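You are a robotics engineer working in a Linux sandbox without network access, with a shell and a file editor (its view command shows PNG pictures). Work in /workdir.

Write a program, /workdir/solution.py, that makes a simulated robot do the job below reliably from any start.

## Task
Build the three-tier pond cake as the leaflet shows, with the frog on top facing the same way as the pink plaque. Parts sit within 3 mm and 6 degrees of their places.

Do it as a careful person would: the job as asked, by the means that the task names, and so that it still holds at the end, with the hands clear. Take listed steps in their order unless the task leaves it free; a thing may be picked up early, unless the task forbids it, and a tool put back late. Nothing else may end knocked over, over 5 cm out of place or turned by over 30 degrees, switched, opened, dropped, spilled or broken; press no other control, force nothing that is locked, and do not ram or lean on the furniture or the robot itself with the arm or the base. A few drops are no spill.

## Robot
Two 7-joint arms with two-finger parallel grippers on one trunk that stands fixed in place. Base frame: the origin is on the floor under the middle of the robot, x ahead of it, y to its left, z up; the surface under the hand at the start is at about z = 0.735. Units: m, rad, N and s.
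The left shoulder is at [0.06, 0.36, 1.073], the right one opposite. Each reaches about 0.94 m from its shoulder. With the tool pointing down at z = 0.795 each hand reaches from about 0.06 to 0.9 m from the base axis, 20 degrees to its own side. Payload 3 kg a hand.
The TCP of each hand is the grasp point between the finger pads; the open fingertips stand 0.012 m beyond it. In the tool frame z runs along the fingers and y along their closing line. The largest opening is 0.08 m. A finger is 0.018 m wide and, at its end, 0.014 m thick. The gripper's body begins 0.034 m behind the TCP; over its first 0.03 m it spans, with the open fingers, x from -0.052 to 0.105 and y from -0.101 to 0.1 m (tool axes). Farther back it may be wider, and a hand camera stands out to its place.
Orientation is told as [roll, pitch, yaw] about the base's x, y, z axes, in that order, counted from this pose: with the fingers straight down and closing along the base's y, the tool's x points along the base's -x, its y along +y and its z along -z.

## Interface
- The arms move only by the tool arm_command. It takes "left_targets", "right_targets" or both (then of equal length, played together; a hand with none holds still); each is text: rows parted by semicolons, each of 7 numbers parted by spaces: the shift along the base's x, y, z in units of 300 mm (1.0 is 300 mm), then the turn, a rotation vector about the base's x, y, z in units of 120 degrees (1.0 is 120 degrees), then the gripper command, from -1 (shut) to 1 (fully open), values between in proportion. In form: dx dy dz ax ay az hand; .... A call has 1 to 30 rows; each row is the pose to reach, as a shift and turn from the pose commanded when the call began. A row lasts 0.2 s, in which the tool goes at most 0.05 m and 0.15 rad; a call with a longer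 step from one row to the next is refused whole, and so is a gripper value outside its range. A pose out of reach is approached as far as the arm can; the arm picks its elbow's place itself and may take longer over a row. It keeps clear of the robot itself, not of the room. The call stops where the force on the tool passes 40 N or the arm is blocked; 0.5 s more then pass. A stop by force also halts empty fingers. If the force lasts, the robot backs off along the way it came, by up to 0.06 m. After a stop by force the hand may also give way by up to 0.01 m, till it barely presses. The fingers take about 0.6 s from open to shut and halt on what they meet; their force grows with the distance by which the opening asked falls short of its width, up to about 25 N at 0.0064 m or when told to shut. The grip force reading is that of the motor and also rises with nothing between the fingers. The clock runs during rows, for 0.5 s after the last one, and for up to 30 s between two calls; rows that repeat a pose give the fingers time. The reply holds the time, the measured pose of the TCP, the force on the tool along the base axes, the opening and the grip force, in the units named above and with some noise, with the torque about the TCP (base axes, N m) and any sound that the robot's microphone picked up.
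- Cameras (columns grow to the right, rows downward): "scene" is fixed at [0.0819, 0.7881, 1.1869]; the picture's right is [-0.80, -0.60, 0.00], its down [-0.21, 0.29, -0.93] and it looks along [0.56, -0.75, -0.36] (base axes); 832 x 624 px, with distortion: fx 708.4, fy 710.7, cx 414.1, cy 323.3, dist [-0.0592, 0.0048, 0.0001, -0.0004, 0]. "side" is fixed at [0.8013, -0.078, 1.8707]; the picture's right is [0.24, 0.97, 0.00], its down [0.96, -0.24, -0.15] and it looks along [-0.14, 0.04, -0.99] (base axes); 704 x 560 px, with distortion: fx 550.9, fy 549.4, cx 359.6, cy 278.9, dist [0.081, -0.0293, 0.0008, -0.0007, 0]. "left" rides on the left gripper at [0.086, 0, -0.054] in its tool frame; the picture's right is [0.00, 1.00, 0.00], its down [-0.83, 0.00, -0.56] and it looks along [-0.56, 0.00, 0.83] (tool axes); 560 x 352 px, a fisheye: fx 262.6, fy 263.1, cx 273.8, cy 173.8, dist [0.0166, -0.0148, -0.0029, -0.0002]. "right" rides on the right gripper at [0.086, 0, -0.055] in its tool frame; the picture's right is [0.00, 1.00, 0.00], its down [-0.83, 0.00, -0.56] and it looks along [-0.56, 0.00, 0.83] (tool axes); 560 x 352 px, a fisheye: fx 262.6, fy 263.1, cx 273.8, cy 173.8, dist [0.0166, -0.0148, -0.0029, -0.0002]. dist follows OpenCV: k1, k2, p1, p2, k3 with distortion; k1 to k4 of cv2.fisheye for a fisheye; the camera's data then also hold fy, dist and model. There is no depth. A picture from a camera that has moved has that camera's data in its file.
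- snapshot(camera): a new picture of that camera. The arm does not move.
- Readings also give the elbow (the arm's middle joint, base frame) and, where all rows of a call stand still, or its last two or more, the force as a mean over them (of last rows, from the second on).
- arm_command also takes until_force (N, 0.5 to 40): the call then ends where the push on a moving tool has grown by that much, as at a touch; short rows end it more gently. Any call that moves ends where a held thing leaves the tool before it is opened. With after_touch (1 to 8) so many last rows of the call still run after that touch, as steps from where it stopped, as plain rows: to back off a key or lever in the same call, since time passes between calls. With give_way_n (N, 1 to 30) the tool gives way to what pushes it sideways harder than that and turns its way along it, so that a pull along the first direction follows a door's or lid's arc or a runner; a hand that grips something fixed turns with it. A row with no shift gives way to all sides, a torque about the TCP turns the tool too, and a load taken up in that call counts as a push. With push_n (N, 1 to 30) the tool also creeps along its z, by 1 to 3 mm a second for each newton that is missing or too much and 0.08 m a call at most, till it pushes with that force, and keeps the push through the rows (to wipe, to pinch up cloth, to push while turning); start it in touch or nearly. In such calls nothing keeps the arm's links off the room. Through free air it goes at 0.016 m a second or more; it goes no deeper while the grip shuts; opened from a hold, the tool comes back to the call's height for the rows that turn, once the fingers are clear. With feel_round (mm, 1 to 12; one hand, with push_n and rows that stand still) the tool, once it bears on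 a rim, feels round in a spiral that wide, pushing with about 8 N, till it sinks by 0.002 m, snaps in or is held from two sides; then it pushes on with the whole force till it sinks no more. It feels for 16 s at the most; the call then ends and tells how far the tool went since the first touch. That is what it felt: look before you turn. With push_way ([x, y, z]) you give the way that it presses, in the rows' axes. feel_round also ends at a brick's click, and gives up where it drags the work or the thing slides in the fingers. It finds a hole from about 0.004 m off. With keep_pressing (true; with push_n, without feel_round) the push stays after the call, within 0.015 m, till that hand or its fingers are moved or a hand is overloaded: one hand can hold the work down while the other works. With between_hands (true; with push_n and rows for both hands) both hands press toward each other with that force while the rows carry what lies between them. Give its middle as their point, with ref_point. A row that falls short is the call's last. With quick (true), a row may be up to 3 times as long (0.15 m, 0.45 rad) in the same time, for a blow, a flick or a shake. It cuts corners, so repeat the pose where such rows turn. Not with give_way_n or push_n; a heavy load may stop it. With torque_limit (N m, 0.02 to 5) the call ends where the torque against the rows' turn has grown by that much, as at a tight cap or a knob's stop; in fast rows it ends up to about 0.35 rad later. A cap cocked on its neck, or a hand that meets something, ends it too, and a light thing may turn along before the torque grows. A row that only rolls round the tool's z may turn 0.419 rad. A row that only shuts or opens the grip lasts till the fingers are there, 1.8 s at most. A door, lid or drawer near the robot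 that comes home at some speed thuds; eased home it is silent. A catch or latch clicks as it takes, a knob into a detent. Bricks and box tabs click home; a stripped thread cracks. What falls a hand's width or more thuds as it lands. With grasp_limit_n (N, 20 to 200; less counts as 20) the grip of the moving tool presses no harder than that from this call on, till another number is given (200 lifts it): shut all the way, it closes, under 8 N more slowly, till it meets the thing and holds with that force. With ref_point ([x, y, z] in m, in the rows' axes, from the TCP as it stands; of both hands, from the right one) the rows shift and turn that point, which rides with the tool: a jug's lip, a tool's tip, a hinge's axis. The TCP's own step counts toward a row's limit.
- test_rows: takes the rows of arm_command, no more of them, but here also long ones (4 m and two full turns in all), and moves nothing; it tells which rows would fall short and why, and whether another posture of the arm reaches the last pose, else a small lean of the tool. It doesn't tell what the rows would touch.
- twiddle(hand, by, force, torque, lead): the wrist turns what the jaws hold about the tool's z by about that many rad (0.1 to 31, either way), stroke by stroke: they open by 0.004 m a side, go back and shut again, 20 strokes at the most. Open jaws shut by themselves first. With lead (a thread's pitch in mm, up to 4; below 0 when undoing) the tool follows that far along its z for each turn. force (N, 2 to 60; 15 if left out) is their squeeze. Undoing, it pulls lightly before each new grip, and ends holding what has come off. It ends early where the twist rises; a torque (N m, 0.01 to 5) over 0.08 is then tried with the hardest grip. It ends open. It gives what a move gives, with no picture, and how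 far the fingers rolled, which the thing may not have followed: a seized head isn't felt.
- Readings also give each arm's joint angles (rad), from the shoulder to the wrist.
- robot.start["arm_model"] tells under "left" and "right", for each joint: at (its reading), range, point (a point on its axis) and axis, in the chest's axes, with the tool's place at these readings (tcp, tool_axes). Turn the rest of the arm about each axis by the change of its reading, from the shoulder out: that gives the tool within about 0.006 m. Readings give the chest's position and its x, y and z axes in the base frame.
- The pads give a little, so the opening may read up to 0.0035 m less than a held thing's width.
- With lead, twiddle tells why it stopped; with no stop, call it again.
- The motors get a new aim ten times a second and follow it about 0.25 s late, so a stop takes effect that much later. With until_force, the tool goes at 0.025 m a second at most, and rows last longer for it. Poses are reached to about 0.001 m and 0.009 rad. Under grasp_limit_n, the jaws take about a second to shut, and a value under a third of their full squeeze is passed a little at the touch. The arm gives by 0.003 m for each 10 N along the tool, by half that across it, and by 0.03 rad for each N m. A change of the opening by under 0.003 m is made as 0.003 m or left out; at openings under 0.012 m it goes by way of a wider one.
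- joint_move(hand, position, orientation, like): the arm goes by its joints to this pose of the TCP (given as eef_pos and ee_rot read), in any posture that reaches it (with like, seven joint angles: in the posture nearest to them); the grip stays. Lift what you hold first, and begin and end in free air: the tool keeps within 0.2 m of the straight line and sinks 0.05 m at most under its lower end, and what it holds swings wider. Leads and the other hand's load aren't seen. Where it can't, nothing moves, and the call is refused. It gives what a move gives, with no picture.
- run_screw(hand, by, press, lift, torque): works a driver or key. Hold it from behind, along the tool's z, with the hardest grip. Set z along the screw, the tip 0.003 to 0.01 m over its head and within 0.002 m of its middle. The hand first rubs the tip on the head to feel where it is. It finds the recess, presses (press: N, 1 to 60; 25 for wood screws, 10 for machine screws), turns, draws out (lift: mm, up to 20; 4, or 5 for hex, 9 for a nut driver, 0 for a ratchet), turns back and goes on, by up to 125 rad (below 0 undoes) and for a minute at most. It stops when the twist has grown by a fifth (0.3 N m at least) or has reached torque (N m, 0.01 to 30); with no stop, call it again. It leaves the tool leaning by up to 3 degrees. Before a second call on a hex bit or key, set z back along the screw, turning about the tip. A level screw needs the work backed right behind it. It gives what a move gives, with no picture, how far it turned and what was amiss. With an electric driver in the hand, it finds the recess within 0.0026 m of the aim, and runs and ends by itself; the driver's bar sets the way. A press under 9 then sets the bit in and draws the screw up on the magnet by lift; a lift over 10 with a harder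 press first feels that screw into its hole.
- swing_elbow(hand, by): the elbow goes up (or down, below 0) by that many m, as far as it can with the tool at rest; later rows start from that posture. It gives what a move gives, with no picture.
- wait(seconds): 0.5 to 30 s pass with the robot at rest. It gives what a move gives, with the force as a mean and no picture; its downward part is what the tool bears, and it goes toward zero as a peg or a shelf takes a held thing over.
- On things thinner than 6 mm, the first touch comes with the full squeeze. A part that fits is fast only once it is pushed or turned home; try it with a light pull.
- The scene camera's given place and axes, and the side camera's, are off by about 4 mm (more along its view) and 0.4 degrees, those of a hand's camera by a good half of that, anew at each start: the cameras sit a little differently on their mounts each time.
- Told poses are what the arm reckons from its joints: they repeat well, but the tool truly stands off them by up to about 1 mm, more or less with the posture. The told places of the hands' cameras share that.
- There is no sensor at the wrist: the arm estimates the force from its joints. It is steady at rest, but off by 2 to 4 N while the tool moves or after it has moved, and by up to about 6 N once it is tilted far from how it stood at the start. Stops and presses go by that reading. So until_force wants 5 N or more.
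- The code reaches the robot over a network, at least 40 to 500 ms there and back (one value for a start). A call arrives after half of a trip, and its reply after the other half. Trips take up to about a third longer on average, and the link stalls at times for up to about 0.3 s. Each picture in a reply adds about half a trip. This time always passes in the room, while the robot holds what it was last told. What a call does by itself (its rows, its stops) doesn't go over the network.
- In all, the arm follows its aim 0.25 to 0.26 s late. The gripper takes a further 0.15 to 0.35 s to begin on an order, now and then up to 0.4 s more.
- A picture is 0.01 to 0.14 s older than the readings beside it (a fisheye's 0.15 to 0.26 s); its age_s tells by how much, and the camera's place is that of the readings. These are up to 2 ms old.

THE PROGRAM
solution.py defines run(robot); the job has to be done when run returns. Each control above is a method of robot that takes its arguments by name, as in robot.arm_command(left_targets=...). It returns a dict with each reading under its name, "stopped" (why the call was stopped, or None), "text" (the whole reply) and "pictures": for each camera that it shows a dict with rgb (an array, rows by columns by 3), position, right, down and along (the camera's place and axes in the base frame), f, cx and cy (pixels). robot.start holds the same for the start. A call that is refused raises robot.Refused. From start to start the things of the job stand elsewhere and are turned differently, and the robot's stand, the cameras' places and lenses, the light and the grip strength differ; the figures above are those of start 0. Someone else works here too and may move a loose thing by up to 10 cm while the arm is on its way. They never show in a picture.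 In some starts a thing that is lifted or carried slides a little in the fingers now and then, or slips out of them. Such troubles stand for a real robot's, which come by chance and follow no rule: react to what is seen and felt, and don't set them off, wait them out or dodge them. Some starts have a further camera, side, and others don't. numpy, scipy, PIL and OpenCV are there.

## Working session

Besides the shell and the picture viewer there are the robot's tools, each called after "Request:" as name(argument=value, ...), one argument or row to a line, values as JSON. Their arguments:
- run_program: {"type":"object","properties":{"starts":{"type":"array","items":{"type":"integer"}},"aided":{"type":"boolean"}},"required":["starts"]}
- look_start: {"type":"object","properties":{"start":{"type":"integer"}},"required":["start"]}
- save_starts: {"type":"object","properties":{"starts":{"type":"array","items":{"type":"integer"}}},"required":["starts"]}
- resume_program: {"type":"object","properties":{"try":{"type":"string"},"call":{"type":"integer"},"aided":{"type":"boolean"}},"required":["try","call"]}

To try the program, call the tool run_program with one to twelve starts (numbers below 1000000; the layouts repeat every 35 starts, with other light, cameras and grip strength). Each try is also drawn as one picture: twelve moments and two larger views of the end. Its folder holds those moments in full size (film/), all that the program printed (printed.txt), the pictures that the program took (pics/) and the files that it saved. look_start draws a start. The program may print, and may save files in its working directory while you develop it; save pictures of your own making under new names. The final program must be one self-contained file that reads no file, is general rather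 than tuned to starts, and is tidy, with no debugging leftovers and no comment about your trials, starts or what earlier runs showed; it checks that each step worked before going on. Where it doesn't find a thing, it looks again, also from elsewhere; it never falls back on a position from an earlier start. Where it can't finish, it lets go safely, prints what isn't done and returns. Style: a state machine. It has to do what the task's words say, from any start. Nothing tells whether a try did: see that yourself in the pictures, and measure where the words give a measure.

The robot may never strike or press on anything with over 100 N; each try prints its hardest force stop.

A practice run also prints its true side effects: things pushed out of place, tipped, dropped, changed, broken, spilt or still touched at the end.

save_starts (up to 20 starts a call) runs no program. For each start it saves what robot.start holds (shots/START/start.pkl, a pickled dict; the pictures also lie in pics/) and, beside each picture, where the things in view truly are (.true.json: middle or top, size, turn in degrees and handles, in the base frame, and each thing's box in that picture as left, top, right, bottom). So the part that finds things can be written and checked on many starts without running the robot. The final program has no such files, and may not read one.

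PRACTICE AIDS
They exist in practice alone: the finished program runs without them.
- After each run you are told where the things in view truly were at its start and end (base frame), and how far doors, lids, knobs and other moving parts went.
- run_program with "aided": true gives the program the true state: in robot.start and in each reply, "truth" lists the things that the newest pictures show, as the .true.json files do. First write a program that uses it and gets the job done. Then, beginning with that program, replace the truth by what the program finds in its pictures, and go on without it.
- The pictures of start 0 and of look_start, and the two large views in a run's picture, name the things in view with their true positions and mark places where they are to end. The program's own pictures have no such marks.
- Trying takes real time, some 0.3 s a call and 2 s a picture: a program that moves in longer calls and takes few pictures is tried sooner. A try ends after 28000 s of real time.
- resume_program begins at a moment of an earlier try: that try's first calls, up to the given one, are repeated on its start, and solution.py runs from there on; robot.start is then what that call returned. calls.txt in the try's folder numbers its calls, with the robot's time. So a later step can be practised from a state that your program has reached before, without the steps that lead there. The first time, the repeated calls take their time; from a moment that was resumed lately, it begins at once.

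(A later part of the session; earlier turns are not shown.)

```bash
cd /workdir; cat src/f_arm.py src/g_world.py
```

```text
# ---------------------------------------------------------------- arms

# An arm is always used with its elbow up. Its six angles are then: the bearing of its plane, the rise of
# the upper arm, the dip of the forearm, and the wrist's roll, bend and twist.
SHOULDERS = {"left": np.array([0.06, 0.36, 1.073]), "right": np.array([0.06, -0.36, 1.073])}
SIDE = {"left": 1, "right": -1}
UPPER_ARM, FOREARM, WRIST_OFFSET, HAND_LENGTH = 0.3266, 0.3928, 0.088, 0.207
UPPER_KINK, FORE_KINK = 14.6 * DEG, 12.1 * DEG
TWIST_RANGE = (-3.48, 1.91)
HAND_TO_TOOL = np.array([[0.0, 0, 1], [0, 1, 0], [-1, 0, 0]])
WIDE = 0.08
Links = namedtuple("Links", "elbow wrist fore_axes flange tool")


def reach_to(hand, wrist):
    """The first three angles that put the wrist there, and its distance from the shoulder."""
    line = wrist - SHOULDERS[hand]
    stretch = np.linalg.norm(line, axis=-1)
    slope = np.arcsin(line[..., 2] / stretch)
    rise, dip = (np.arccos(np.clip((a * a + stretch ** 2 - b * b) / (2 * a * stretch), -1, 1))
                 for a, b in ((UPPER_ARM, FOREARM), (FOREARM, UPPER_ARM)))
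    return np.arctan2(line[..., 1], line[..., 0]), rise + slope, dip - slope, stretch


def angles_for(hand, tools):
    """The arm's angles at these tool frames, and whether it gets there with room to spare."""
    along, across, front = (axis[..., None, :] for axis in np.moveaxis(tools[..., :3, :3] @ HAND_TO_TOOL.T, -1, 0))
    flange = tools[..., None, :3, 3] - HAND_LENGTH * along

    def solve(twist):
        out = front * np.cos(twist)[..., None] - across * np.sin(twist)[..., None]
        hinge = np.cross(out, along)
        bearing, rise, dip, stretch = reach_to(hand, flange - WRIST_OFFSET * out)
        forearm = heading(bearing) * np.cos(dip + FORE_KINK)[..., None] - UP * np.sin(dip + FORE_KINK)[..., None]
        level = heading(bearing + np.pi / 2)
        roll = np.arctan2(dot(np.cross(level, hinge), forearm), dot(level, hinge))
        bend = np.arctan2(dot(forearm, out), dot(forearm, along))
        return np.stack(np.broadcast_arrays(bearing, rise, dip, roll, bend, twist), -1), dot(forearm, hinge), stretch

    twists = SIDE[hand] * np.linspace(*TWIST_RANGE, 28)
    angles, skew, _ = solve(twists)
    roots = (skew[..., 1:] * skew[..., :-1] <= 0) & (angles[..., 1:, 4] > -0.6)
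    best = np.where(roots, abs(angles[..., 1:, 3]), 9).argmin(-1)[..., None]
    before, after = (abs(np.take_along_axis(skew, best + k, -1)) for k in (0, 1))
    angles, _, stretch = solve(twists[best] + (twists[1] - twists[0]) * before / (before + after + 1e-12))
    angles, stretch = angles[..., 0, :], stretch[..., 0]
    roll, bend = abs(angles[..., 3]), angles[..., 4]
    return angles, (roots.any(-1) & (stretch > 0.23) & (stretch < 0.714) & (bend > -0.4) & (bend < 2.8)
                    & (roll < np.where(bend > 0.3, 2.3, 0.5)))


def links_at(hand, angles):
    bearing, rise, dip, roll, bend, twist = np.moveaxis(angles, -1, 0)
    elbow = SHOULDERS[hand] + UPPER_ARM * euler("ZY", bearing, -rise)[..., 0]
    wrist = elbow + FOREARM * euler("ZY", bearing, dip)[..., 0]
    fore_axes = euler("ZYX", bearing, dip + FORE_KINK, roll)
    flange = wrist + WRIST_OFFSET * (fore_axes @ euler("Y", bend))[..., 2]
    axes = fore_axes @ euler("YX", bend, -twist) @ HAND_TO_TOOL
    return Links(elbow, wrist, fore_axes, flange, frame(flange + HAND_LENGTH * axes[..., 2], axes))


def joints_of(hand, angles):
    """The robot's seven joint angles for the arm's six."""
    bearing, rise, dip, roll, bend, twist = angles
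    side = SIDE[hand]
    return [float(q) for q in (-side * bearing, np.pi / 2 - rise - UPPER_KINK, 0, rise + dip + UPPER_KINK + FORE_KINK,
                               -side * roll, bend, side * twist)]


def told_pose(picture):
    u, _, v = np.linalg.svd(np.array([picture["right"], picture["down"], picture["along"]], float).T)
    return frame(picture["position"], u @ v)


def way_between(first, last):
    """The shift and the rotation vector from one frame to another."""
    return last[:3, 3] - first[:3, 3], Rotation.from_matrix(last[:3, :3] @ first[:3, :3].T).as_rotvec()


class Arm:
    """An arm with its gripper and its camera. Its rows count from its aim, the pose last commanded."""

    def __init__(self, robot, hand):
        self.robot, self.hand = robot, hand
        self._read(robot.start)
        self.aim, self.asked = self.tool, WIDE
        self.camera = np.linalg.inv(self.tool) @ told_pose(robot.start["pictures"][hand])

    def _read(self, reply):
        roll, pitch, yaw = reply[f"{self.hand}_ee_rot"]
        self.tool = frame(reply[f"{self.hand}_eef_pos"], tool_axes(yaw, -pitch, roll))
        self.opening = reply[f"{self.hand}_opening"]
        self.stopped = reply.get("stopped")
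        self.still = True

    def at(self, tool, shift, angle):
        way = way_between(self.tool, tool)
        return np.linalg.norm(way[0]) < shift and np.linalg.norm(way[1]) < angle

    def _rows(self, tool, step=0.04, rest=1, **options):
        """Moves straight to the tool frame; False where the robot stopped on the way."""
        shift, vector = way_between(self.aim, tool)
        count = min(int(max(np.linalg.norm(shift) / step, np.linalg.norm(vector) / 0.12)) + 1, 30 - rest)
        way, jaws = np.r_[shift / 0.3, vector / (120 * DEG)], np.clip(self.asked / 0.04 - 1, -1, 1)
        rows = (np.r_[way * min(k / count, 1), jaws] for k in range(1, count + rest + 1))
        text = ";".join(" ".join(f"{number:.5f}" for number in row) for row in rows)
        self._read(self.robot.arm_command(**{f"{self.hand}_targets": text}, **options))
        share = np.clip((self.tool - self.aim)[:3, 3] @ shift / (shift @ shift + 1e-12), 0, 1) if self.stopped else 1
        aim = frame(self.aim[:3, 3] + share * shift, turn(share * vector) @ self.aim[:3, :3])
        self.aim = aim if self.at(aim, 3 * MM, 0.03) else self.tool
        return not self.stopped

    def _check(self, tool):
        if self.stopped or not self.at(tool, 0.008, 0.06):
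            raise Trouble(f"the {self.hand} arm did not get there: {self.stopped or 'it fell short'}")

    def go(self, tool, step=0.04):
        """Moves straight through free air."""
        if not self.at(tool, 0.001, 0.01):
            self._rows(tool, step)
            self._check(tool)

    def swing(self, first, last):
        """Moves its joints evenly from the first angles to the last, in pieces that the robot accepts."""
        tools = links_at(self.hand, np.linspace(first, last, 15)).tool
        path = tools[:, :3, 3]
        if self.at(tools[-1], 0.002, 0.02):
            return
        if min(path[0, 2], path[-1, 2]) - path[:, 2].min() < 0.03 and abs(path - np.linspace(path[0], path[-1], 15)).max() < 0.12:
            try:
                return self.jump(last)
            except self.robot.Refused:
                if abs(last - first).max() < 0.4:
                    raise
        self.swing(first, (first + last) / 2)
        self.swing((first + last) / 2, last)

    def jump(self, angles):
        """Moves through free air by its joints."""
        tool = links_at(self.hand, angles).tool
        orientation = Rotation.from_matrix(tool[:3, :3] @ tool_axes(0, 0)).as_euler("xyz")
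        self._read(self.robot.joint_move(hand=self.hand, position=tool[:3, 3].tolist(), orientation=orientation.tolist(),
                                         like=joints_of(self.hand, angles)))
        self.aim, self.still = tool if self.at(tool, 3 * MM, 0.03) else self.tool, False
        self._check(tool)

    def settle(self, tool):
        """Moves straight to the tool frame as exactly as it can."""
        if not self.at(tool, 0.5 * MM, 0.008) and self._rows(tool, 0.02) and not self.at(tool, 1.2 * MM, 0.015):
            self.aim = self.tool
            self._rows(tool)
        self._check(tool)

    def feel_to(self, tool, force, step):
        """Moves gently toward the tool frame; False where it met something first."""
        return self._rows(tool, step, rest=0, until_force=force)

    def set_jaws(self, opening):
        self.asked = opening
        self._rows(self.aim, rest=2, grasp_limit_n=20)

    def rest(self):
        self._read(self.robot.wait(seconds=0.5))

    def look(self):
        if not self.still:
            self.rest()
        return View(self.robot.snapshot(camera=self.hand)["pictures"][self.hand], self)


# ---------------------------------------------------------------- what stands where

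CELL = 2 * MM
MAP_CORNER, MAP_SIZE = np.array([0.1, -0.8]), (560, 800)

# The table's top and the furniture round it, as seen from the racks, which are screwed to the table.
TABLE_X, TABLE_Y = (-0.235, 0.335), (-0.28, 0.77)
WALL_HEIGHT, SHELF_HEIGHT, TROLLEY_HEIGHT = 3.0, 0.29, 0.1
SEATED_SHIFT, SEATED_TURN = 2.8 * MM, 4 * DEG


class Terrain:
    """How high things stand over each spot."""

    def __init__(self, heights, things=()):
        self.spread = {0: heights.copy()}
        for thing in things:
            points = apply(thing.pose, thing.kind.shape.skin)
            np.maximum.at(self.spread[0], self._cells(points), points[:, 2].astype(np.float32))

    @staticmethod
    def _cells(points):
        return tuple(np.clip(((points[..., k] - MAP_CORNER[k]) / CELL).astype(int), 0, MAP_SIZE[k] - 1) for k in (0, 1))

    def with_things(self, things):
        return Terrain(self.spread[0], things)

    def top(self, points, radius=CELL):
        """The greatest height within the radius of each point."""
        steps = int(np.ceil(radius / CELL))
        if steps not in self.spread:
            squares = int(np.ceil(steps * 0.41))
            wider = cv2.dilate(self.spread[0], None, iterations=squares)
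            self.spread[steps] = cv2.dilate(wider, cv2.getStructuringElement(cv2.MORPH_CROSS, (3, 3)),
                                            iterations=steps - squares)
        return self.spread[steps][self._cells(points)]

    def under(self, points, radius, height):
        """For each set of points, whether all within the radius lies at least this far under them."""
        return (points[..., 2] - self.top(points, radius) > height).all(-1)

    @cached_property
    def low(self):
        """The terrain without the wall."""
        return Terrain(np.where(self.spread[0] < WALL_HEIGHT, self.spread[0], np.float32(TABLE_Z)))


def map_points(stride=1):
    x, y = ((np.arange(0, size, stride) + 0.5) * CELL + corner for size, corner in zip(MAP_SIZE, MAP_CORNER))
    return grid(x, y, [TABLE_Z])[:, :, 0]


def peaks(heat, points, apart, least):
    """The points at the heat's peaks, the highest first."""
    heat = heat.copy()
    while heat.max() > least:
        point = points.reshape(-1, 3)[heat.argmax()]
        heat[np.linalg.norm(points[..., :2] - point[:2], axis=-1) < apart] = 0
        yield point


def resting_freedoms(thing, spread=3 * MM):
    """How a thing that rests on a level surface may differ from its pose."""
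    turns = [pivot(axis, thing.middle, 8 * DEG) for axis in (UP, thing.pose[:3, 2])[:1 + thing.lying]]
    return slides([spread, spread, 0.02 * MM]) + turns


def spins(kind, step):
    """Turns of a part about its axis, to either side, that cover all its looks."""
    count = max(round(kind.repeat / step), 1)
    return (np.arange(count) - count // 2) * kind.repeat / count


def resting_poses(kind, point):
    """For each way in which a part can rest on a level surface, its poses with its middle over this point."""
    middle = np.mean(kind.body)
    ways = [(0, middle, [0]), (90, kind.width / 2, np.arange(0, 360, 15)), (180, kind.body[1] - middle, [0])]
    for lean, height, yaws in ways[:3 if kind.topples else 1]:
        turns = spins(kind, (15 if len(yaws) == 1 else 45 if kind.keyed else 90) * DEG)
        axes = [euler("ZYZ", yaw * DEG, lean * DEG, spin) for yaw in yaws for spin in turns]
        yield [frame(point + UP * height - a[:, 2] * middle, a) for a in axes]


def at_rest(part):
    """The part as it comes to rest on the table when it is let go just over it."""
    poses = [pose for way in resting_poses(part.kind, np.r_[part.middle[:2], TABLE_Z]) for pose in way]
    return Thing(part.kind, max(poses, key=lambda pose: (pose[:3, :3] * part.pose[:3, :3]).sum(0) @ (1, 1, 50)))


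def alike(part, other, shift, angle):
    """Whether two poses of a part agree as far as gripping and seating it goes."""
    columns = [0, 2] if part.kind.keyed else [2]
    return (np.linalg.norm(part.middle - other.middle) < shift
            and (part.pose[:3, columns] * other.pose[:3, columns]).sum(0).min() > np.cos(angle))


def best_spin(views, kind, pose, shifts):
    """The pose turned about its own axis, and shifted, to where it fits best."""
    for turns in [spins(kind, 5 * DEG), np.arange(-4, 5) * DEG] if kind.keyed else [spins(kind, 9 * DEG)]:
        pose = search(views, kind.shape, [pose @ standing(0, 0, 0, spin) for spin in turns], shifts, 1.0, not kind.keyed)[0][1]
    return pose


def in_sight(view, points, cover):
    seen = view.shows(points)
    for thing in cover:
        seen &= ~thing.hides(view.eye, points)
    return seen


def colour_share(view, part, cover):
    """How much of what the view shows of a part has its colour; where it is dazzlingly bright, that can't be told."""
    points = apply(part.pose, part.kind.shape.hull)
    pixels = view.project(points[in_sight(view, points, cover)])
    found = view.sample(view.colour(part.kind.colour), pixels)
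    return found.sum() / (np.maximum(found, view.sample(view.rgb, pixels).max(1) < 250).sum() + 1e-6)


def find_fixture(views, kind, around, yaws, reach):
    """A large thing whose foot is within this reach of a point; None where the views don't show it."""
    poses = [standing(*(around + shift)[:2], TABLE_Z, yaw) for shift in square(reach, 0.05) for yaw in yaws]
    matches = []
    for _, pose in search(views, kind.shape, poses, square(0.025, 0.004), 2.0, rough=False)[:3]:
        pose = refine(views, kind.shape, pose, resting_freedoms(Thing(kind, pose), 0.005), reaches=(5, 4, 3, 2, 1.5, 1))
        matches.append(judge(views, kind.shape, pose, blur=2.0))
    best = max(matches, key=lambda match: match.quality)
    return Thing(kind, best.pose) if best.quality > kind.least / 2 else None


def find_cake(views):
    """The large cake, as far as views from afar tell how it stands."""
    points = map_points(4) + UP * 0.07
    teal = sum(view.sample(view.colour(CAKE.colour), view.project(points)) for view in views)
    teal = ndimage.uniform_filter(teal, 19)
    return find_fixture(views, CAKE, points.reshape(-1, 3)[teal.argmax()], np.arange(0, 360, 15) * DEG, 0)


def turn_cake(views, pose):
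    """The cake's pose by the pattern of its holes, which tells where its front with the plaque is."""
    def fits(yaw):
        return [search([view], CAKE.shape, [standing(*pose[:3, 3], yaw)], square(0.014, 0.002), 1.5, rough=False)[0]
                for view in views]

    best = max((fits(yaw) for yaw in np.arange(0, 360, 4) * DEG), key=lambda found: sum(score for score, _ in found))
    return np.median([found for _, found in best], 0)


def find_in_hand(view, part, firm, cover):
    """Where a held part is: as it was taken (sure in the firm direction), else slid, else slid and swung in the jaws."""
    kind, tcp, axes = part.kind, view.tool[:3, 3], view.tool[:3, :3]
    stiff = pivots([0.3 * DEG, 0.6 * DEG, 0.3 * DEG], tcp, axes) + [pivot(part.pose[:3, 2], part.middle, 4 * DEG)]
    snug = slides([0.7 * MM, 0.7 * MM, 0.1 * MM], np.c_[np.cross(axes[:, 1], firm), axes[:, 1], firm]) + stiff
    slid = slides([3 * MM, 0.7 * MM, 3 * MM], axes) + stiff
    best = None
    for leans, reach, freedoms in (([0], 0, snug), ([0], 0.018, slid), (range(-24, 25, 4), 0.012, slid + [pivot(axes[:, 1], tcp, 4 * DEG)])):
        poses = [motion([pivot(axes[:, 1], tcp, DEG)], [lean]) @ part.pose for lean in leans]
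        pose = search([view], kind.shape, poses, square(reach, 1 * MM, axes.T[::2]), 1.2, rough=False)[0][1]
        if kind.keyed:
            turned = [pose @ standing(0, 0, 0, spin) for spin in np.arange(-10, 11) * DEG]
            pose = search([view], kind.shape, turned, square(0, 1), 1.0, rough=False)[0][1]
        match = judge([view], kind.shape, refine([view], kind.shape, pose, freedoms, cover), cover)
        best = match if not best or match.quality > 1.15 * best.quality + 0.05 else best
    return best


class World:
    """What the pictures have shown so far."""

    def __init__(self, cake, racks, leaflet):
        self.cake, self.racks, self.leaflet = cake, racks, leaflet
        self.parts = []
        self.seats = [Seat(step, kind, carrier, standing(x * MM, y * MM, foot * MM))
                      for step, kind, carrier, places, foot in STEPS for x, y in places]
        self._furnish()

    def _furnish(self):
        x, y = self.on_table(map_points())
        self.furniture = Terrain(np.float32(TABLE_Z + np.select(
            [y < TABLE_Y[0], x > TABLE_X[1], y > TABLE_Y[1] + 0.03], [WALL_HEIGHT, SHELF_HEIGHT, TROLLEY_HEIGHT])))

    def refit_fixtures(self, views):
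        for thing in (self.racks, self.leaflet):
            thing.pose = refine(views, thing.kind.shape, thing.pose, resting_freedoms(thing), [self.cake], (4, 3, 2, 1.5, 1))
        self._furnish()

    def on_table(self, points):
        return np.moveaxis(apply(np.linalg.inv(self.racks.pose), points)[..., :2], -1, 0)

    def over_table(self, points, margin):
        x, y = self.on_table(points)
        return (x > TABLE_X[0] + margin) & (x < TABLE_X[1] - margin) & (y > TABLE_Y[0] + margin) & (y < TABLE_Y[1] - margin)

    def raster(self, rows, columns):
        """Points on the floor all over the table in front of the leaflet, in a winding order."""
        x, y = ((np.arange(count) + 0.5) / count * (last - first) + first
                for count, (first, last) in ((rows, (TABLE_X[0], TABLE_X[1] - 0.05)), (columns, TABLE_Y)))
        points = apply(self.racks.pose, grid(y, x, [0])[:, :, 0][..., [1, 0, 2]])
        points[1::2] = points[1::2, ::-1]
        points[..., 2] = self.floor().top(points)
        return points.reshape(-1, 3)[self.terrain().top(points).ravel() < points[..., 2].ravel() + 0.07]

    def things(self, but=()):
        return [thing for thing in [self.cake, self.racks, self.leaflet] + self.parts if thing not in but]

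    def terrain(self, but=()):
        return self.furniture.with_things(self.things(but))

    def terrain_unseen(self, but=()):
        """The terrain if the missing parts may stand anywhere."""
        tallest = max((kind.shape.hull[:, 2].max() + 6 * MM for kind in PARTS if self.missing(kind)), default=0)
        return Terrain(np.maximum(self.terrain(but).spread[0], np.float32(TABLE_Z + tallest)))

    def floor(self):
        """The surfaces on which a loose part may rest."""
        return self.furniture.with_things([self.racks, self.cake] + [part for part in self.parts if part.kind is MIDDLE_TIER])

    def seated(self):
        return [seat.part for seat in self.seats if seat.part]

    def loose(self, kind):
        return [part for part in self.parts if part.kind is kind and part not in self.seated()]

    def missing(self, kind):
        return sum(seat.kind is kind for seat in self.seats) - sum(part.kind is kind for part in self.parts)

    def seat_pose(self, seat):
        return (self.racks if seat.carrier is RACKS else self.cake).pose @ seat.place

    def rim(self, seat):
        """The height at which a part's foot meets its seat."""
        return self.seat_pose(seat)[2, 3] + seat.kind.pin

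    def in_seat(self, seat, pose):
        """The right pose in a seat that is nearest to the given one."""
        right = self.seat_pose(seat)
        spin = yaw_of(np.linalg.inv(right) @ pose)
        return right @ standing(0, 0, 0, round(spin / seat.kind.repeat) * seat.kind.repeat if seat.kind.keyed else spin)

    def carrier(self, seat):
        return next((thing for thing in [self.cake, self.racks] + self.seated() if thing.kind is seat.carrier), None)

    def open_seats(self):
        """The seats of the first step that isn't done, once all parts that sit right have been counted in."""
        for seat in self.seats:
            for part in self.loose(seat.kind) if self.carrier(seat) else ():
                right = Thing(seat.kind, self.in_seat(seat, part.pose))
                if not seat.part and alike(part, right, SEATED_SHIFT, SEATED_TURN):
                    seat.part, part.pose = part, right.pose
        empty = [seat for seat in self.seats if not seat.part]
        return [seat for seat in empty if seat.step == empty[0].step]

    def forget(self, part):
        self.parts.remove(part)
        for seat in self.seats:
            if seat.part is part:
                seat.part = None

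    def shows(self, view, thing):
        """Whether the view would show enough of the thing to tell if it is there."""
        return judge([view], thing.kind.shape, thing.pose, self.things(but=[thing])).shown > 0.3

    def lacks(self, view, thing):
        """Whether the view should clearly show the thing at its known place, and doesn't."""
        kind, cover = thing.kind, self.things(but=[thing])
        if np.linalg.norm(view.eye - thing.middle) > kind.sight or judge([view], kind.shape, thing.pose, cover).shown < 0.4:
            return False
        pose = search([view], kind.shape, [thing.pose], square(3 * MM, 1 * MM), 1.2, rough=False)[0][1]
        return judge([view], kind.shape, pose, cover, blur=1.2).quality < 0.4 * kind.least

    def confirm(self, view, part, reach):
        """Where the view shows a part that should be within this reach of its known pose."""
        kind, cover = part.kind, self.things(but=[part])
        turned = [part.pose @ standing(0, 0, 0, spin) for spin in spins(kind, 15 * DEG)]
        pose = search([view], kind.shape, turned, square(reach, 1 * MM), 1.2)[0][1]
        pose = best_spin([view], kind, pose, square(1.5 * MM, 0.75 * MM))
        return judge([view], kind.shape, refine([view], kind.shape, pose, resting_freedoms(Thing(kind, pose)), cover), cover)

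    def find_again(self, view, part):
        """Where the view shows a part that may have rolled or toppled since it was last seen."""
        same = self.confirm(view, part, 6 * MM)
        other = self.identify(view, part.kind, np.r_[part.middle[:2], self.floor().top(part.middle)], but=[part])
        return other if other.quality > same.quality * 1.15 else same

    def move_carrier(self, carrier, pose):
        """Moves the racks, or the cake with all that sits on it, so that this carrier has the pose."""
        change = pose @ np.linalg.inv(carrier.pose)
        for thing in [carrier] if carrier is self.racks else [self.cake] + self.seated():
            thing.pose = at_height(change @ thing.pose, thing.pose[2, 3])

    def refit(self, view, carrier):
        """Moves a seat's carrier to where the view shows it; False if it isn't there."""
        shape, cover = carrier.kind.shape, self.things(but=[carrier])
        if judge([view], shape, carrier.pose, cover).shown < 0.15:
            return True
        freedoms = slides([1 * MM, 1 * MM, 0.2 * MM]) + [pivot(UP, carrier.middle, 0.3 * DEG)]
        starts = carrier.pose, search([view], shape, [carrier.pose], square(5 * MM, 1 * MM), 1.2, rough=False)[0][1]
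        near, far = (judge([view], shape, refine([view], shape, pose, freedoms, cover), cover) for pose in starts)
        match = far if far.quality > near.quality + 0.1 else near
        if match.quality < carrier.kind.least / 2:
            return False
        self.move_carrier(carrier, match.pose)
        return True

    def find_cake_again(self, views):
        """Moves the cake to where the views show it, with all that sits on it; False if it isn't near its old place."""
        old, shifts = self.cake.pose, square(4 * MM, 1 * MM)
        poses = [shifted(old, shift) for shift in square(0.1, 0.05)]
        middle = search(views, CAKE.shape, poses, square(0.025, 0.003), 2.0, rough=False)[0][1][:3, 3]

        def fit(yaw):
            self.move_carrier(self.cake, standing(*middle, yaw))
            total = sum(Trace(view, thing.kind.shape, thing.pose, rough=thing is not self.cake).agreement(1.2, shifts)
                        for view in views for thing in [self.cake] + self.seated())
            return total.max(), shifted(self.cake.pose, shifts[total.argmax()])

        self.move_carrier(self.cake, max(map(fit, yaw_of(old) + np.arange(-44, 45) * DEG), key=lambda item: item[0])[1])
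        if all(self.refit(view, self.cake) for view in views):
            return True
        self.move_carrier(self.cake, old)
        return False

    def _unexplained(self, view):
        """A mask of the pixels that show no known thing, but for the bare tops of the racks and the cake."""
        mask = view.valid.copy()
        view.fill(mask, apply(self.cake.pose, CAKE.shape.hull), 0)
        view.fill(mask, apply(self.cake.pose, circle(36)[0] * 0.104 + UP * 0.07), 1)
        for thing in (self.cake, self.racks):
            for pixel in Trace(view, thing.kind.shape, thing.pose).pixels:
                cv2.circle(mask, np.round(pixel).astype(int), 4, 0, -1)
        for thing in [self.leaflet] + self.parts:
            view.fill(mask, apply(thing.pose, thing.kind.shape.hull), 0)
        return mask * view.valid

    def spots(self, views, kind):
        """The places on the floor where the views show something new of a part's colour, the likeliest first."""
        points = map_points(2)
        points[..., 2] = self.floor().top(points)
        usable = self.over_table(points, 0.005) & (points[..., 2] < TABLE_Z + 0.2)
        lifted = points[usable] + UP * (0.025 if kind.topples and kind is not BULRUSH else 0.8 * kind.grip)
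        total, weights = 0, 0.1
        for view in views:
            free, pixels = self._unexplained(view), view.project(lifted)
            cue = view.colour(kind.colour) * (3 * view.busy if kind.colour == "white" else 1)
            weight = view.sample(free, pixels) * (0.25 / np.linalg.norm(lifted - view.eye, axis=-1)) ** 4
            total, weights = total + weight * view.sample(cue, pixels), weights + weight
        heat = np.zeros(usable.shape)
        heat[usable] = total / weights
        heat = ndimage.gaussian_filter(heat, max(kind.width, 0.02) / (8 * CELL)) * usable
        return list(itertools.islice(peaks(heat, points, max(0.025, 0.6 * kind.width), 0.06), 25))

    def clear_views(self, views, spot, distance, height=0.03):
        """The views that show the room up to this height over a spot from within this distance, the nearest first."""
        room = spot + grid([-0.012, 0, 0.012], [-0.012, 0, 0.012], [0.015, height]).reshape(-1, 3)
        near = sorted(views, key=lambda view: np.linalg.norm(view.eye - spot))
        return [view for view in near if np.linalg.norm(view.eye - spot - UP * 0.02) < distance
                and in_sight(view, room, [self.cake, self.leaflet] + self.parts).mean() > 0.8]

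    def taken(self, spot):
        return any(gap(part.middle, spot) < part.kind.width / 2 + 0.004 and abs(part.middle[2] - spot[2]) < 0.06
                   for part in self.parts)

    def free_holes(self, kind):
        return [hole for hole in self.rack_seats(kind) if not self.taken(self.seat_pose(hole)[:3, 3])]

    def rack_seats(self, kind):
        """The racks' holes that take this kind of part."""
        places = PILLAR_RACK_HOLES if kind is PILLAR else RACK_HOLES if kind.body[0] >= kind.pin and kind.topples else ()
        return [Seat(0, kind, RACKS, standing(x * MM, y * MM, RACK_HEIGHT * MM - kind.pin)) for x, y in places]

    def identify(self, view, kind, spot, but=()):
        """The best match for a part of this kind near a spot, however it rests."""
        floor, cover, shape = self.floor(), self.things(but), kind.shape
        seats = self.rack_seats(kind) + [seat for seat in self.seats if seat.kind is kind and not seat.part]
        in_holes = [pose for pose in map(self.seat_pose, seats) if gap(pose[:3, 3], spot) < 0.04]
        poses, reach = list(in_holes), 0.012 + kind.width / 4 + 0.02 * (not kind.topples)
        shifts = square(reach, max(np.linalg.norm(view.eye - spot) / 120, reach / 16))
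        for z in {TABLE_Z, round(float(spot[2]), 3)}:
            for way in resting_poses(kind, np.r_[spot[:2], z]):
                poses += [pose for _, pose in search([view], shape, way, shifts, 1.2)[:2 + len(way) // 20]]
        best = Match(None, 0, 0)
        for index, pose in enumerate(poses):
            pose = best_spin([view], kind, pose, square(2 * MM, 1 * MM))
            part = Thing(kind, refine([view], shape, pose, resting_freedoms(Thing(kind, pose)), cover))
            match = judge([view], shape, part.pose, cover)
            in_hole = index < len(in_holes) and gap(part.pose[:3, 3], in_holes[index][:3, 3]) < 4 * MM
            match = match._replace(quality=match.quality * (1.1 if in_hole else np.interp(part.pose[2, 2], (-1, 0, 1), (0.75, 0.92, 1))))
            if (match.shown > 0.4 and match.quality > best.quality and (in_hole or rests_on(floor, part))
                    and colour_share(view, part, cover) > 0.4
                    and not any(overlap(part, other) for other in self.parts if other not in but)):
                best = match
        return best


def rests_on(floor, part):
    """Whether the part neither floats over the floor nor is sunk in it."""
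    points = apply(part.pose, part.kind.shape.hull)
    over = points[:, 2] - floor.top(points)
    return over.min() < 5 * MM and np.mean(over < -4 * MM) < 0.15


def overlap(part, other):
    """Whether the part's middle lies in the other's body."""
    x, y, z = apply(np.linalg.inv(other.pose), part.middle[None])[0]
    low, high = other.kind.body
    return np.hypot(x, y) < other.kind.width / 2 + part.kind.width / 4 and low - 6 * MM < z < high + 3 * MM
```

```bash
cd /workdir; cat src/c_shape.py src/d_fit.py src/e_parts.py
```

```text
# ---------------------------------------------------------------- shapes

# A solid is the unit ball, cylinder or cube under a linear map. Its sizes are given in millimetres.
Solid = namedtuple("Solid", "form map weight")
ROUND = {"egg": (1, 1, 1), "drum": (1, 1, 0), "disc": (1, 1, 0), "block": (0, 0, 0)}
Outline = namedtuple("Outline", "points tangents weights")


def solid(form, middle, half, axes=np.eye(3), weight=1.0):
    return Solid(form, frame(np.multiply(middle, MM), axes * np.multiply(half, MM)), weight)


def drum(radius, low, high, at=(0, 0), weight=1.0):
    return solid("drum", (*at, (low + high) / 2), (radius, radius, (high - low) / 2), weight=weight)


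def block(x, y, z, weight=1.0):
    """A block from its ranges along the axes."""
    return solid("block", np.mean([x, y, z], 1), np.ptp([x, y, z], axis=1) / 2, weight=weight)


def disc(radius, height, at=(0, 0), weight=1.0):
    """A round mark on a level face."""
    return solid("disc", (*at, height), (radius, radius, 0.01), weight=weight)


def ring_of(count, radius, first=0.0):
    return radius * heading(first + np.arange(count) * 2 * np.pi / count)[:, :2]


def circle(count):
    angles = np.arange(count) * 2 * np.pi / count
    return heading(angles), heading(angles + np.pi / 2) * 2 * np.pi / count


def stroke(middle, direction, count):
    steps = (np.arange(count) + 0.5) * 2 / count - 1
    return middle + steps[:, None] * direction, np.tile(direction * 2 / count, (count, 1))


class Shape:
    """A union of solids, and the lines that it shows in a picture."""

    def __init__(self, solids):
        self.solids = solids
        self.maps = np.array([s.map for s in solids])
        self.half = np.linalg.norm(self.maps[:, :3, :3], axis=1)
        self.unmaps = np.linalg.inv(self.maps)
        self.round = np.array([ROUND[s.form] for s in solids])[:, None]
        self.core = np.array([1 - 0.2 * MM / half if s.form != "disc" else np.full(3, 1e-3)
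                              for s, half in zip(solids, self.half)])[:, None]
        self.rough_outlines = {}

    def hides(self, eye, points):
        """Which of the points lie behind the shape or in it, seen from the eye."""
        start = apply(self.unmaps, eye[None]) / self.core
        way = apply(self.unmaps, points) / self.core - start + 1e-9
        a, b, c = (dot(u * self.round, v) for u, v in ((way, way), (start, way), (start, start)))
        a = a + 1e-9
        square = b * b - a * (c - 1)
        root = np.sqrt(np.maximum(square, 0))
        enter = np.maximum((-b - root) / a, ((-np.sign(way) - start) / way).max(-1))
        leave = np.minimum((-b + root) / a, ((np.sign(way) - start) / way).min(-1))
        return ((square > 0) & (enter < np.minimum(leave, 1)) & (leave > 0)).any(0)

    @staticmethod
    def _lines(form, half, eye):
        """Points and tangents on the lines of a unit solid."""
        def count(size):
            return int(np.clip(size / (2.5 * MM), 2, 14 + size / (12 * MM)))

        points, tangents = circle(3 * count(half[0] + half[1]) + 4)
        if form == "egg":
            basis = np.linalg.svd(eye[None])[2][1:] * np.sqrt(max(1 - 1 / (eye @ eye), 0))
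            return [(eye / (eye @ eye) + points[:, :2] @ basis, tangents[:, :2] @ basis)]
        if form == "disc":
            return [(points, tangents)]
        if form == "block":
            axes = np.eye(3)
            return [stroke(u * axes[k - 1] + v * axes[k - 2], axes[k], count(2 * half[k]))
                    for k in range(3) for u in (-1, 1) for v in (-1, 1)]
        toward, spread = np.arctan2(eye[1], eye[0]), np.arccos(1 / max(np.hypot(eye[0], eye[1]), 1))
        return ([(points + end * UP, tangents) for end in (-1, 1)]
                + [stroke(heading(toward + side * spread), UP, count(2 * half[2])) for side in (-1, 1) if spread])

    def outline(self, eye):
        """The lines that an eye at this place in the shape's frame sees."""
        parts = [(apply(s.map, points), tangents @ s.map[:3, :3].T, np.full(len(points), s.weight))
                 for s, half, there in zip(self.solids, self.half, apply(self.unmaps, eye[None])[:, 0]) if s.weight
                 for points, tangents in self._lines(s.form, half, there)]
        points, tangents, weights = (np.concatenate(column) for column in zip(*parts))
        seen = ~self.hides(eye, points)
        return Outline(points[seen], tangents[seen], weights[seen])

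    def rough_outline(self, eye):
        """The outline for an eye in about that direction."""
        key = tuple(np.round(unit(eye) * 5).astype(int))
        if key not in self.rough_outlines:
            self.rough_outlines[key] = self.outline(unit(np.array(key, float)) * 0.25)
        return self.rough_outlines[key]

    def surface(self, spacing):
        """Points that cover the surface."""
        points = []
        for s, half in zip(self.solids, self.half):
            ticks = [np.linspace(-1, 1, int(2 * size / spacing) + 2 + is_round)
                     for size, is_round in zip(half, ROUND[s.form])]
            faces = [grid(*ticks[:k], [-1.0, 1.0], *ticks[k + 1:]).reshape(-1, 3) for k in range(3)]
            cube, is_round = np.unique(np.concatenate(faces), axis=0), np.array(ROUND[s.form], bool)
            if is_round.any():
                cube[:, is_round] = unit(cube[:, is_round]) * abs(cube[:, is_round]).max(1, keepdims=True)
            points.append(apply(s.map, cube))
        return np.concatenate(points)

    @cached_property
    def skin(self):
        return self.surface(2 * MM)

    @cached_property
    def hull(self):
        """Fewer points on the surface."""
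        points = self.surface(6 * MM)
        return points[np.unique(np.round(points / (5 * MM)), axis=0, return_index=True)[1]]

    @cached_property
    def ball(self):
        """The middle and the radius of a ball round the shape."""
        middle = (self.hull.min(0) + self.hull.max(0)) / 2
        return middle, np.linalg.norm(self.hull - middle, axis=1).max() + 3 * MM


# ---------------------------------------------------------------- fitting shapes to pictures

def slide(direction, spread):
    """A freedom of a fit: a shift of about this spread."""
    freedom = np.zeros((4, 4))
    freedom[:3, 3] = np.multiply(direction, spread)
    return freedom


def pivot(axis, point, spread):
    """A freedom of a fit: a turn of about this spread."""
    freedom = np.zeros((4, 4))
    freedom[:3, :3] = np.cross(np.eye(3), np.multiply(axis, spread))
    freedom[:3, 3] = -freedom[:3, :3] @ point
    return freedom


def slides(spreads, axes=np.eye(3)):
    return [slide(axis, spread) for axis, spread in zip(axes.T, spreads)]


def pivots(spreads, point, axes=np.eye(3)):
    return [pivot(axis, point, spread) for axis, spread in zip(axes.T, spreads)]


def motion(freedoms, amounts):
    return expm(np.tensordot(amounts, freedoms, 1))


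class Trace:
    """The lines of a shape at a pose as they lie in one view. From close by, all margins in pixels are wider."""

    def __init__(self, view, shape, pose, cover=(), rough=False):
        eye = (view.eye - pose[:3, 3]) @ pose[:3, :3]
        outline = shape.rough_outline(eye) if rough else shape.outline(eye)
        self.view, self.points = view, apply(pose, outline.points)
        self.pixels = view.project(self.points)
        self.zoom = np.clip(round(0.33 / np.linalg.norm(eye - shape.ball[0])) / 2, 1, 3)
        tangents = (view.project(self.points + 0.1 * outline.tangents @ pose[:3, :3].T) - self.pixels) * 10
        self.normals = unit(tangents[:, ::-1] * (1, -1))
        self.whole = np.linalg.norm(tangents, axis=1) * outline.weights
        self.lengths = self.whole * (view.sample(view.valid, self.pixels) > 0.9)
        for other in cover:
            self.lengths = self.lengths * ~other.hides(view.eye, self.points)
        self.doubled = np.c_[self.normals[:, 0] ** 2 - self.normals[:, 1] ** 2, 2 * self.normals.prod(1)]

    def moves(self, shifts):
        """The pixels by which each point moves with each of these shifts of the shape."""
        rates = (self.view.project(self.points + np.eye(3)[:, None] * MM) - self.pixels) / MM
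        return (shifts.astype(np.float32) @ rates.reshape(3, -1).astype(np.float32)).reshape(len(shifts), -1, 2)

    def agreement(self, blur, shifts=np.zeros((1, 3))):
        """The length of line that the picture bears out, for each of these shifts."""
        found = self.view.sample(self.view.grain(blur * self.zoom), self.pixels.astype(np.float32) + self.moves(shifts))
        return found.reshape(len(shifts), -1) @ (self.doubled * self.lengths[:, None]).ravel().astype(np.float32)

    def misses(self, reach):
        """How far across each line the picture's nearest edge lies, and how much that counts."""
        reach = reach * self.zoom
        steps = np.arange(-2.5 * reach - 0.5, 2.5 * reach + 1, 0.5)
        across = self.pixels[:, None] + steps[:, None] * self.normals[:, None]
        strength = np.sqrt(np.maximum(dot(self.view.sample(self.view.tensor, across)[..., :2], self.doubled[:, None]), 0))
        before, here, after = strength[:, :-2], strength[:, 1:-1], strength[:, 2:]
        miss = steps[1:-1] + 0.25 * (before - after) / np.minimum(before + after - 2 * here, -1e-9)
        trust = ((here >= before) & (here > after)) * here ** 2 / (here ** 2 + 1) * np.exp(-0.5 * (miss / reach) ** 2)
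        best = np.arange(len(trust)), trust.argmax(1)
        return np.clip(miss[best], steps[0], steps[-1]), trust[best] * self.lengths / (3 * self.zoom ** 2)

    def rates(self, freedoms):
        """How many pixels each line moves across itself with each freedom."""
        moved = self.view.project(self.points + 0.01 * apply(np.array(freedoms), self.points))
        return dot(moved - self.pixels, self.normals).T * 100


def solve(rows, amounts):
    """The next amounts of a fit's freedoms, from (rates, misses, weights) of its traces."""
    rates, misses, weights = (np.concatenate(column) for column in zip(*rows))
    normal = rates.T @ (rates * weights[:, None]) + np.eye(len(amounts))
    return amounts + np.linalg.solve(normal, rates.T @ (weights * misses) - amounts)


def refine(views, shape, pose, freedoms, cover=(), reaches=(2.5, 2, 1.5, 1.2, 1)):
    """The pose near the given one at which the shape's lines lie best on the pictures' edges."""
    amounts = np.zeros(len(freedoms))
    for reach in reaches:
        traces = [Trace(view, shape, motion(freedoms, amounts) @ pose, cover) for view in views]
        amounts = solve([(t.rates(freedoms), *t.misses(reach)) for t in traces], amounts)
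    return motion(freedoms, amounts) @ pose


Match = namedtuple("Match", "pose quality shown")


def judge(views, shape, pose, cover=(), blur=SHARP):
    """The share of the shape's lines that the pictures bear out, in their worst direction, and the share in sight."""
    traces = [Trace(view, shape, pose, cover) for view in views]
    borne = np.concatenate([dot(t.view.sample(t.view.grain(blur * t.zoom), t.pixels), t.doubled) for t in traces])
    directions = heading(np.arange(8) * np.pi / 8)[:, :2]
    weights = np.concatenate([t.lengths[:, None] * (t.normals @ directions.T) ** 2 for t in traces])
    return Match(pose, (borne @ weights / (weights.sum(0) + 1)).min(),
                 max(t.lengths.sum() / (t.whole.sum() + 1e-6) for t in traces))


def search(views, shape, poses, shifts, blur, rough=True):
    """Each pose moved by its best shift, with how well it fits there; the best come first."""
    found = []
    for pose in poses:
        traces = [Trace(view, shape, pose, rough=rough) for view in views]
        total = sum(t.agreement(blur, shifts) for t in traces) / (sum(t.lengths.sum() for t in traces) + 1e-6)
        found.append((total.max(), shifted(pose, shifts[total.argmax()])))
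    return sorted(found, key=lambda item: -item[0])


def square(half, step, axes=np.eye(3)[:2]):
    ticks = np.arange(-round(half / step), round(half / step) + 1) * step
    return grid(ticks, ticks).reshape(-1, 2) @ axes


def calibrate(views, shape, pose):
    """Finds how each hand's camera sits on its mount, with the pose of a shape that both cameras see."""
    loose = slides([0.005] * 2) + [pivot(UP, pose[:3, 3], 2 * DEG)]
    play = slides([0.002, 0.002, 0.003]) + pivots([0.3 * DEG] * 3, np.zeros(3))
    amounts, nearby, told = np.zeros(15), square(0.01, 0.001), [view.pose for view in views]
    for reach in (None, None, 2, 1.5, 1.2, 1, 0):
        mounts = {hand: motion(play, amounts[first:first + 6]) for hand, first in zip(HANDS, (3, 9))}
        found, rows = motion(loose, amounts[:3]) @ pose, []
        for view, camera in zip(views, told):
            view.pose = camera @ mounts[view.hand]
            trace = Trace(view, shape, found)
            rates = np.zeros((len(trace.points), 15))
            columns = np.r_[0:3, np.arange(6) + 3 + 6 * HANDS.index(view.hand)]
            rates[:, columns] = trace.rates(loose + [-view.pose @ f @ np.linalg.inv(view.pose) for f in play])
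            if reach:
                rows.append((rates, *trace.misses(reach)))
            else:
                best = trace.agreement(1.2, nearby).argmax()
                rows.append((rates, dot(trace.moves(nearby[[best]])[0], trace.normals), trace.lengths / 30))
        amounts = solve(rows, amounts)
    return found, mounts


# ---------------------------------------------------------------- the parts (in millimetres, z from the foot, x to the front)

def sleeves(places, height, outer, inner, weights=(1, 0.5)):
    return [mark for at in places for mark in (disc(outer, height, at, weights[0]), disc(inner, height - 1, at, weights[1]))]


def egg_pair(x, y, z, half):
    return [solid("egg", (x, side * y, z), half) for side in (1, -1)]


def lily_shape(scale):
    petals = [solid("egg", (*(radius * scale * heading(angle))[:2], 25.3 + height * scale),
                    (8.8 * scale, 3.4 * scale, 1.1), euler("ZY", angle, -rise * DEG))
              for count, first, radius, height, rise in ((10, 0, 10.9, 3.5, 31), (8, 0, 8.1, 6, 54), (6, 17, 4.4, 7.4, 72))
              for angle in (first + np.arange(count) * 360 / count) * DEG]
    base = 12.7 * scale
    return Shape([drum(2.2, 0, 16), drum(base - 2.2, 16, 18, weight=0), disc(base - 2.2, 16, weight=0.5),
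                  drum(base, 17.8, 25.2, weight=0.7), solid("egg", (0, 0, 31.7), np.array([3.2, 3.2, 2.3]) * scale)] + petals)


def outer_holes(*angles):
    return 88 * heading(np.array(angles) * DEG)[:, :2]


PILLAR_HOLES = ring_of(4, 42.5, 45 * DEG)
TIER_HOLES = ring_of(4, 42)
RACK_HOLES = grid([-64, 0, 64], [-96, -32, 32, 96]).reshape(-1, 2)
PILLAR_RACK_HOLES = grid([-105], [480, 536, 592, 648]).reshape(-1, 2)
RACK_HEIGHT = 21
LEAFLET_LEAN = euler("Y", 30 * DEG)


@dataclass(eq=False)
class Kind:
    """A kind of thing. The lengths are in metres."""
    name: str
    shape: Shape
    least: float             # the quality of a fit from which it counts as seen
    colour: str = ""
    width: float = 0.0       # of its body, where it is gripped
    body: tuple = (0, 0)     # from where to where along its axis it is that wide
    grip: float = 0.0        # the TCP's place on its axis
    pin: float = 0.0         # how far it sinks into its seat
    repeat: float = 0.0      # the turn about its axis after which it looks the same; 0 where it is round
    keyed: bool = False      # whether its turn matters at its seat
    topples: bool = True
    sight: float = 0.36      # the distance up to which a picture tells how it lies
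    fringe: float = 0.0      # how far soft tips stand out from its body

    @property
    def footprint(self):
        """The radius that it takes up on the table, however it rests."""
        return self.shape.ball[1] if self.topples else np.hypot(*self.shape.hull[:, :2].T).max()


CAKE = Kind("large cake", Shape(
    [drum(126, 0, 8, weight=0.3), drum(108.9, 8, 69.6, weight=0.3), drum(104, 8, 70.5, weight=0)]
    + sleeves(PILLAR_HOLES, 71.7, 8.1, 4.8)
    + sleeves(outer_holes(0, 50, -50, 100, -100, 148, -148, 180), 71.7, 5.6, 2.4)), 0.55, "teal", sight=0.45)
RACKS = Kind("racks", Shape(
    [block((-86, 86), (-118, 118), (0, 20)), block((-123, -87), (459, 669), (0, 20))]
    + [block((x - 11, x + 11), (y - 11, y + 11), (0, 2), 0.2) for x, y in ((-97, 0), (97, 0), (-134, 564), (-76, 564))]
    + [disc(3.1, 20.1, at) for at in RACK_HOLES] + [disc(5.2, 20.1, at) for at in PILLAR_RACK_HOLES]), 0.5)
LEAFLET = Kind("leaflet", Shape(
    [solid("block", LEAFLET_LEAN @ (0, 0, 149) + (0, 0, 2.8), (0.3, 210, 149), LEAFLET_LEAN)]), 0.8)

PILLAR = Kind("pillar", Shape(
    [drum(4.2, 0, 16), drum(10.3, 16, 18, weight=0.6), drum(9.2, 18, 57.8, weight=0.6), drum(10, 57.8, 59.1, weight=0),
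     disc(10.3, 57.8, weight=0.5), disc(10.4, 60.6), disc(5.6, 60.6, weight=0.4), disc(4.2, 59.3)]),
    0.5, "white", 0.020, (0.016, 0.061), 0.045, 0.016)
BULRUSH = Kind("bulrush", Shape(
    [drum(2.2, 0, 16, weight=0.5), drum(5.8, 16, 16.9), drum(1.7, 16.9, 47), drum(6.3, 47, 73.4),
     drum(2.9, 42.8, 77.5, weight=0.5)]),
    0.5, "brown", 0.013, (0.043, 0.077), 0.062, 0.015)
PINK_LILY = Kind("pink lily", lily_shape(1), 0.38, "pink", 0.027, (0.016, 0.039), 0.035, 0.016, 180 * DEG,
                 sight=0.21, fringe=0.0055)
YELLOW_LILY = replace(PINK_LILY, name="yellow lily", colour="yellow")
WHITE_LILY = Kind("white lily", lily_shape(0.8), 0.27, "white", 0.022, (0.016, 0.037), 0.035, 0.016, 180 * DEG,
                  sight=0.19, fringe=0.0043)
MIDDLE_TIER = Kind("middle tier", Shape(
    [drum(66.6, 10.5, 14, weight=0.3), drum(58.8, 14, 54.5, weight=0.5), drum(11, 54.5, 89.2), drum(3.8, 89.2, 104.6)]
    + [drum(4.2, 0, 10.5, at, 0) for at in PILLAR_HOLES] + sleeves(TIER_HOLES, 56.3, 5.2, 2.4, (0.2, 2))),
    0.4, "white", 0.022, (0.055, 0.089), 0.080, 0.010, 90 * DEG, keyed=True, topples=False)
SMALL_TIER = Kind("small tier", Shape(
    [drum(27.8, 0, 2.2, weight=0.15), drum(25.6, 2.2, 34.3), drum(24, 34.3, 35.5, weight=0), drum(3.8, 35.5, 48.2),
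     disc(2.6, 50.4, weight=0.5)]),
    0.42, "pink", 0.055, (0, 0.036), 0.025, 0.015)
LILY_PAD = Kind("lily pad", Shape(
    [drum(24, 0, 2.3, weight=0), disc(25.4, 0, weight=0.5), disc(26.1, 14.6, weight=0.7), disc(24, 14.7, weight=0.7),
     disc(23.7, 2.5, weight=0.5), disc(4.4, 3.1), disc(4.4, 0)]),
    0.55, "green", 0.053, (0, 0.015), 0.015, 0.015)
FROG = Kind("frog", Shape(
    [solid("egg", (-0.3, 0, 10.8), (13.2, 14.1, 12.4)), solid("egg", (3.5, 0, 26.4), (11.6, 13.2, 7.6)),
     solid("egg", (11.3, 0, 11), (1.4, 8.4, 8.3))]
    + egg_pair(-1.6, 13.5, 7, (9.3, 4.4, 6.9)) + egg_pair(13.4, 11.1, 1.9, (4.4, 3.3, 2.8))
    + egg_pair(4.3, 7.4, 34.8, [4.7] * 3) + egg_pair(6.2, 7.4, 35.2, [3.9] * 3) + egg_pair(8.8, 7.4, 35.1, [1.8] * 3)),
    0.38, "green", 0.031, (0, 0.039), 0.030, 0.012, 360 * DEG, keyed=True)
PARTS = (MIDDLE_TIER, SMALL_TIER, LILY_PAD, FROG, BULRUSH, PINK_LILY, YELLOW_LILY, PILLAR, WHITE_LILY)

# The leaflet: the step, the part, what it is set on, its places on the cake and the height of its foot.
STEPS = (
    (2, PILLAR, CAKE, PILLAR_HOLES, 56),
    (3, BULRUSH, CAKE, outer_holes(148, 180, -148), 57),
    (4, PINK_LILY, CAKE, outer_holes(0, 100, -100), 56),
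    (4, YELLOW_LILY, CAKE, outer_holes(50, -50), 56),
    (5, MIDDLE_TIER, CAKE, [(0, 0)], 106.5),
    (6, WHITE_LILY, MIDDLE_TIER, TIER_HOLES, 146.5),
    (7, SMALL_TIER, MIDDLE_TIER, [(0, 0)], 196.5),
    (8, LILY_PAD, SMALL_TIER, [(0, 0)], 232.5),
    (9, FROG, LILY_PAD, [(0, 0)], 235.5),
)


@dataclass(eq=False)
class Thing:
    kind: Kind
    pose: np.ndarray
    set_downs: int = 0       # how often it has been put back on the table

    @property
    def middle(self):
        """The middle of its body."""
        return self.pose[:3, 3] + self.pose[:3, 2] * np.mean(self.kind.body)

    @property
    def upright(self):
        return self.pose[2, 2] > 0.7

    @property
    def lying(self):
        return abs(self.pose[2, 2]) <= 0.7

    @property
    def upside_down(self):
        return self.pose[2, 2] < -0.7

    def hides(self, eye, points):
        """Which of the points lie behind it, seen from the eye."""
        local = apply(np.linalg.inv(self.pose), np.vstack([eye, points]))
        eye, points = local[0], local[1:]
        middle, radius = self.kind.shape.ball
        hidden = np.linalg.norm(np.cross(unit(points - eye), middle - eye), axis=1) < radius
        if hidden.any():
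            hidden[hidden] = self.kind.shape.hides(eye, points[hidden])
        return hidden


@dataclass(eq=False)
class Seat:
    """A place on the cake, and the part that has been seen to sit there."""
    step: int
    kind: Kind
    carrier: Kind
    place: np.ndarray
    part: Thing = None
```

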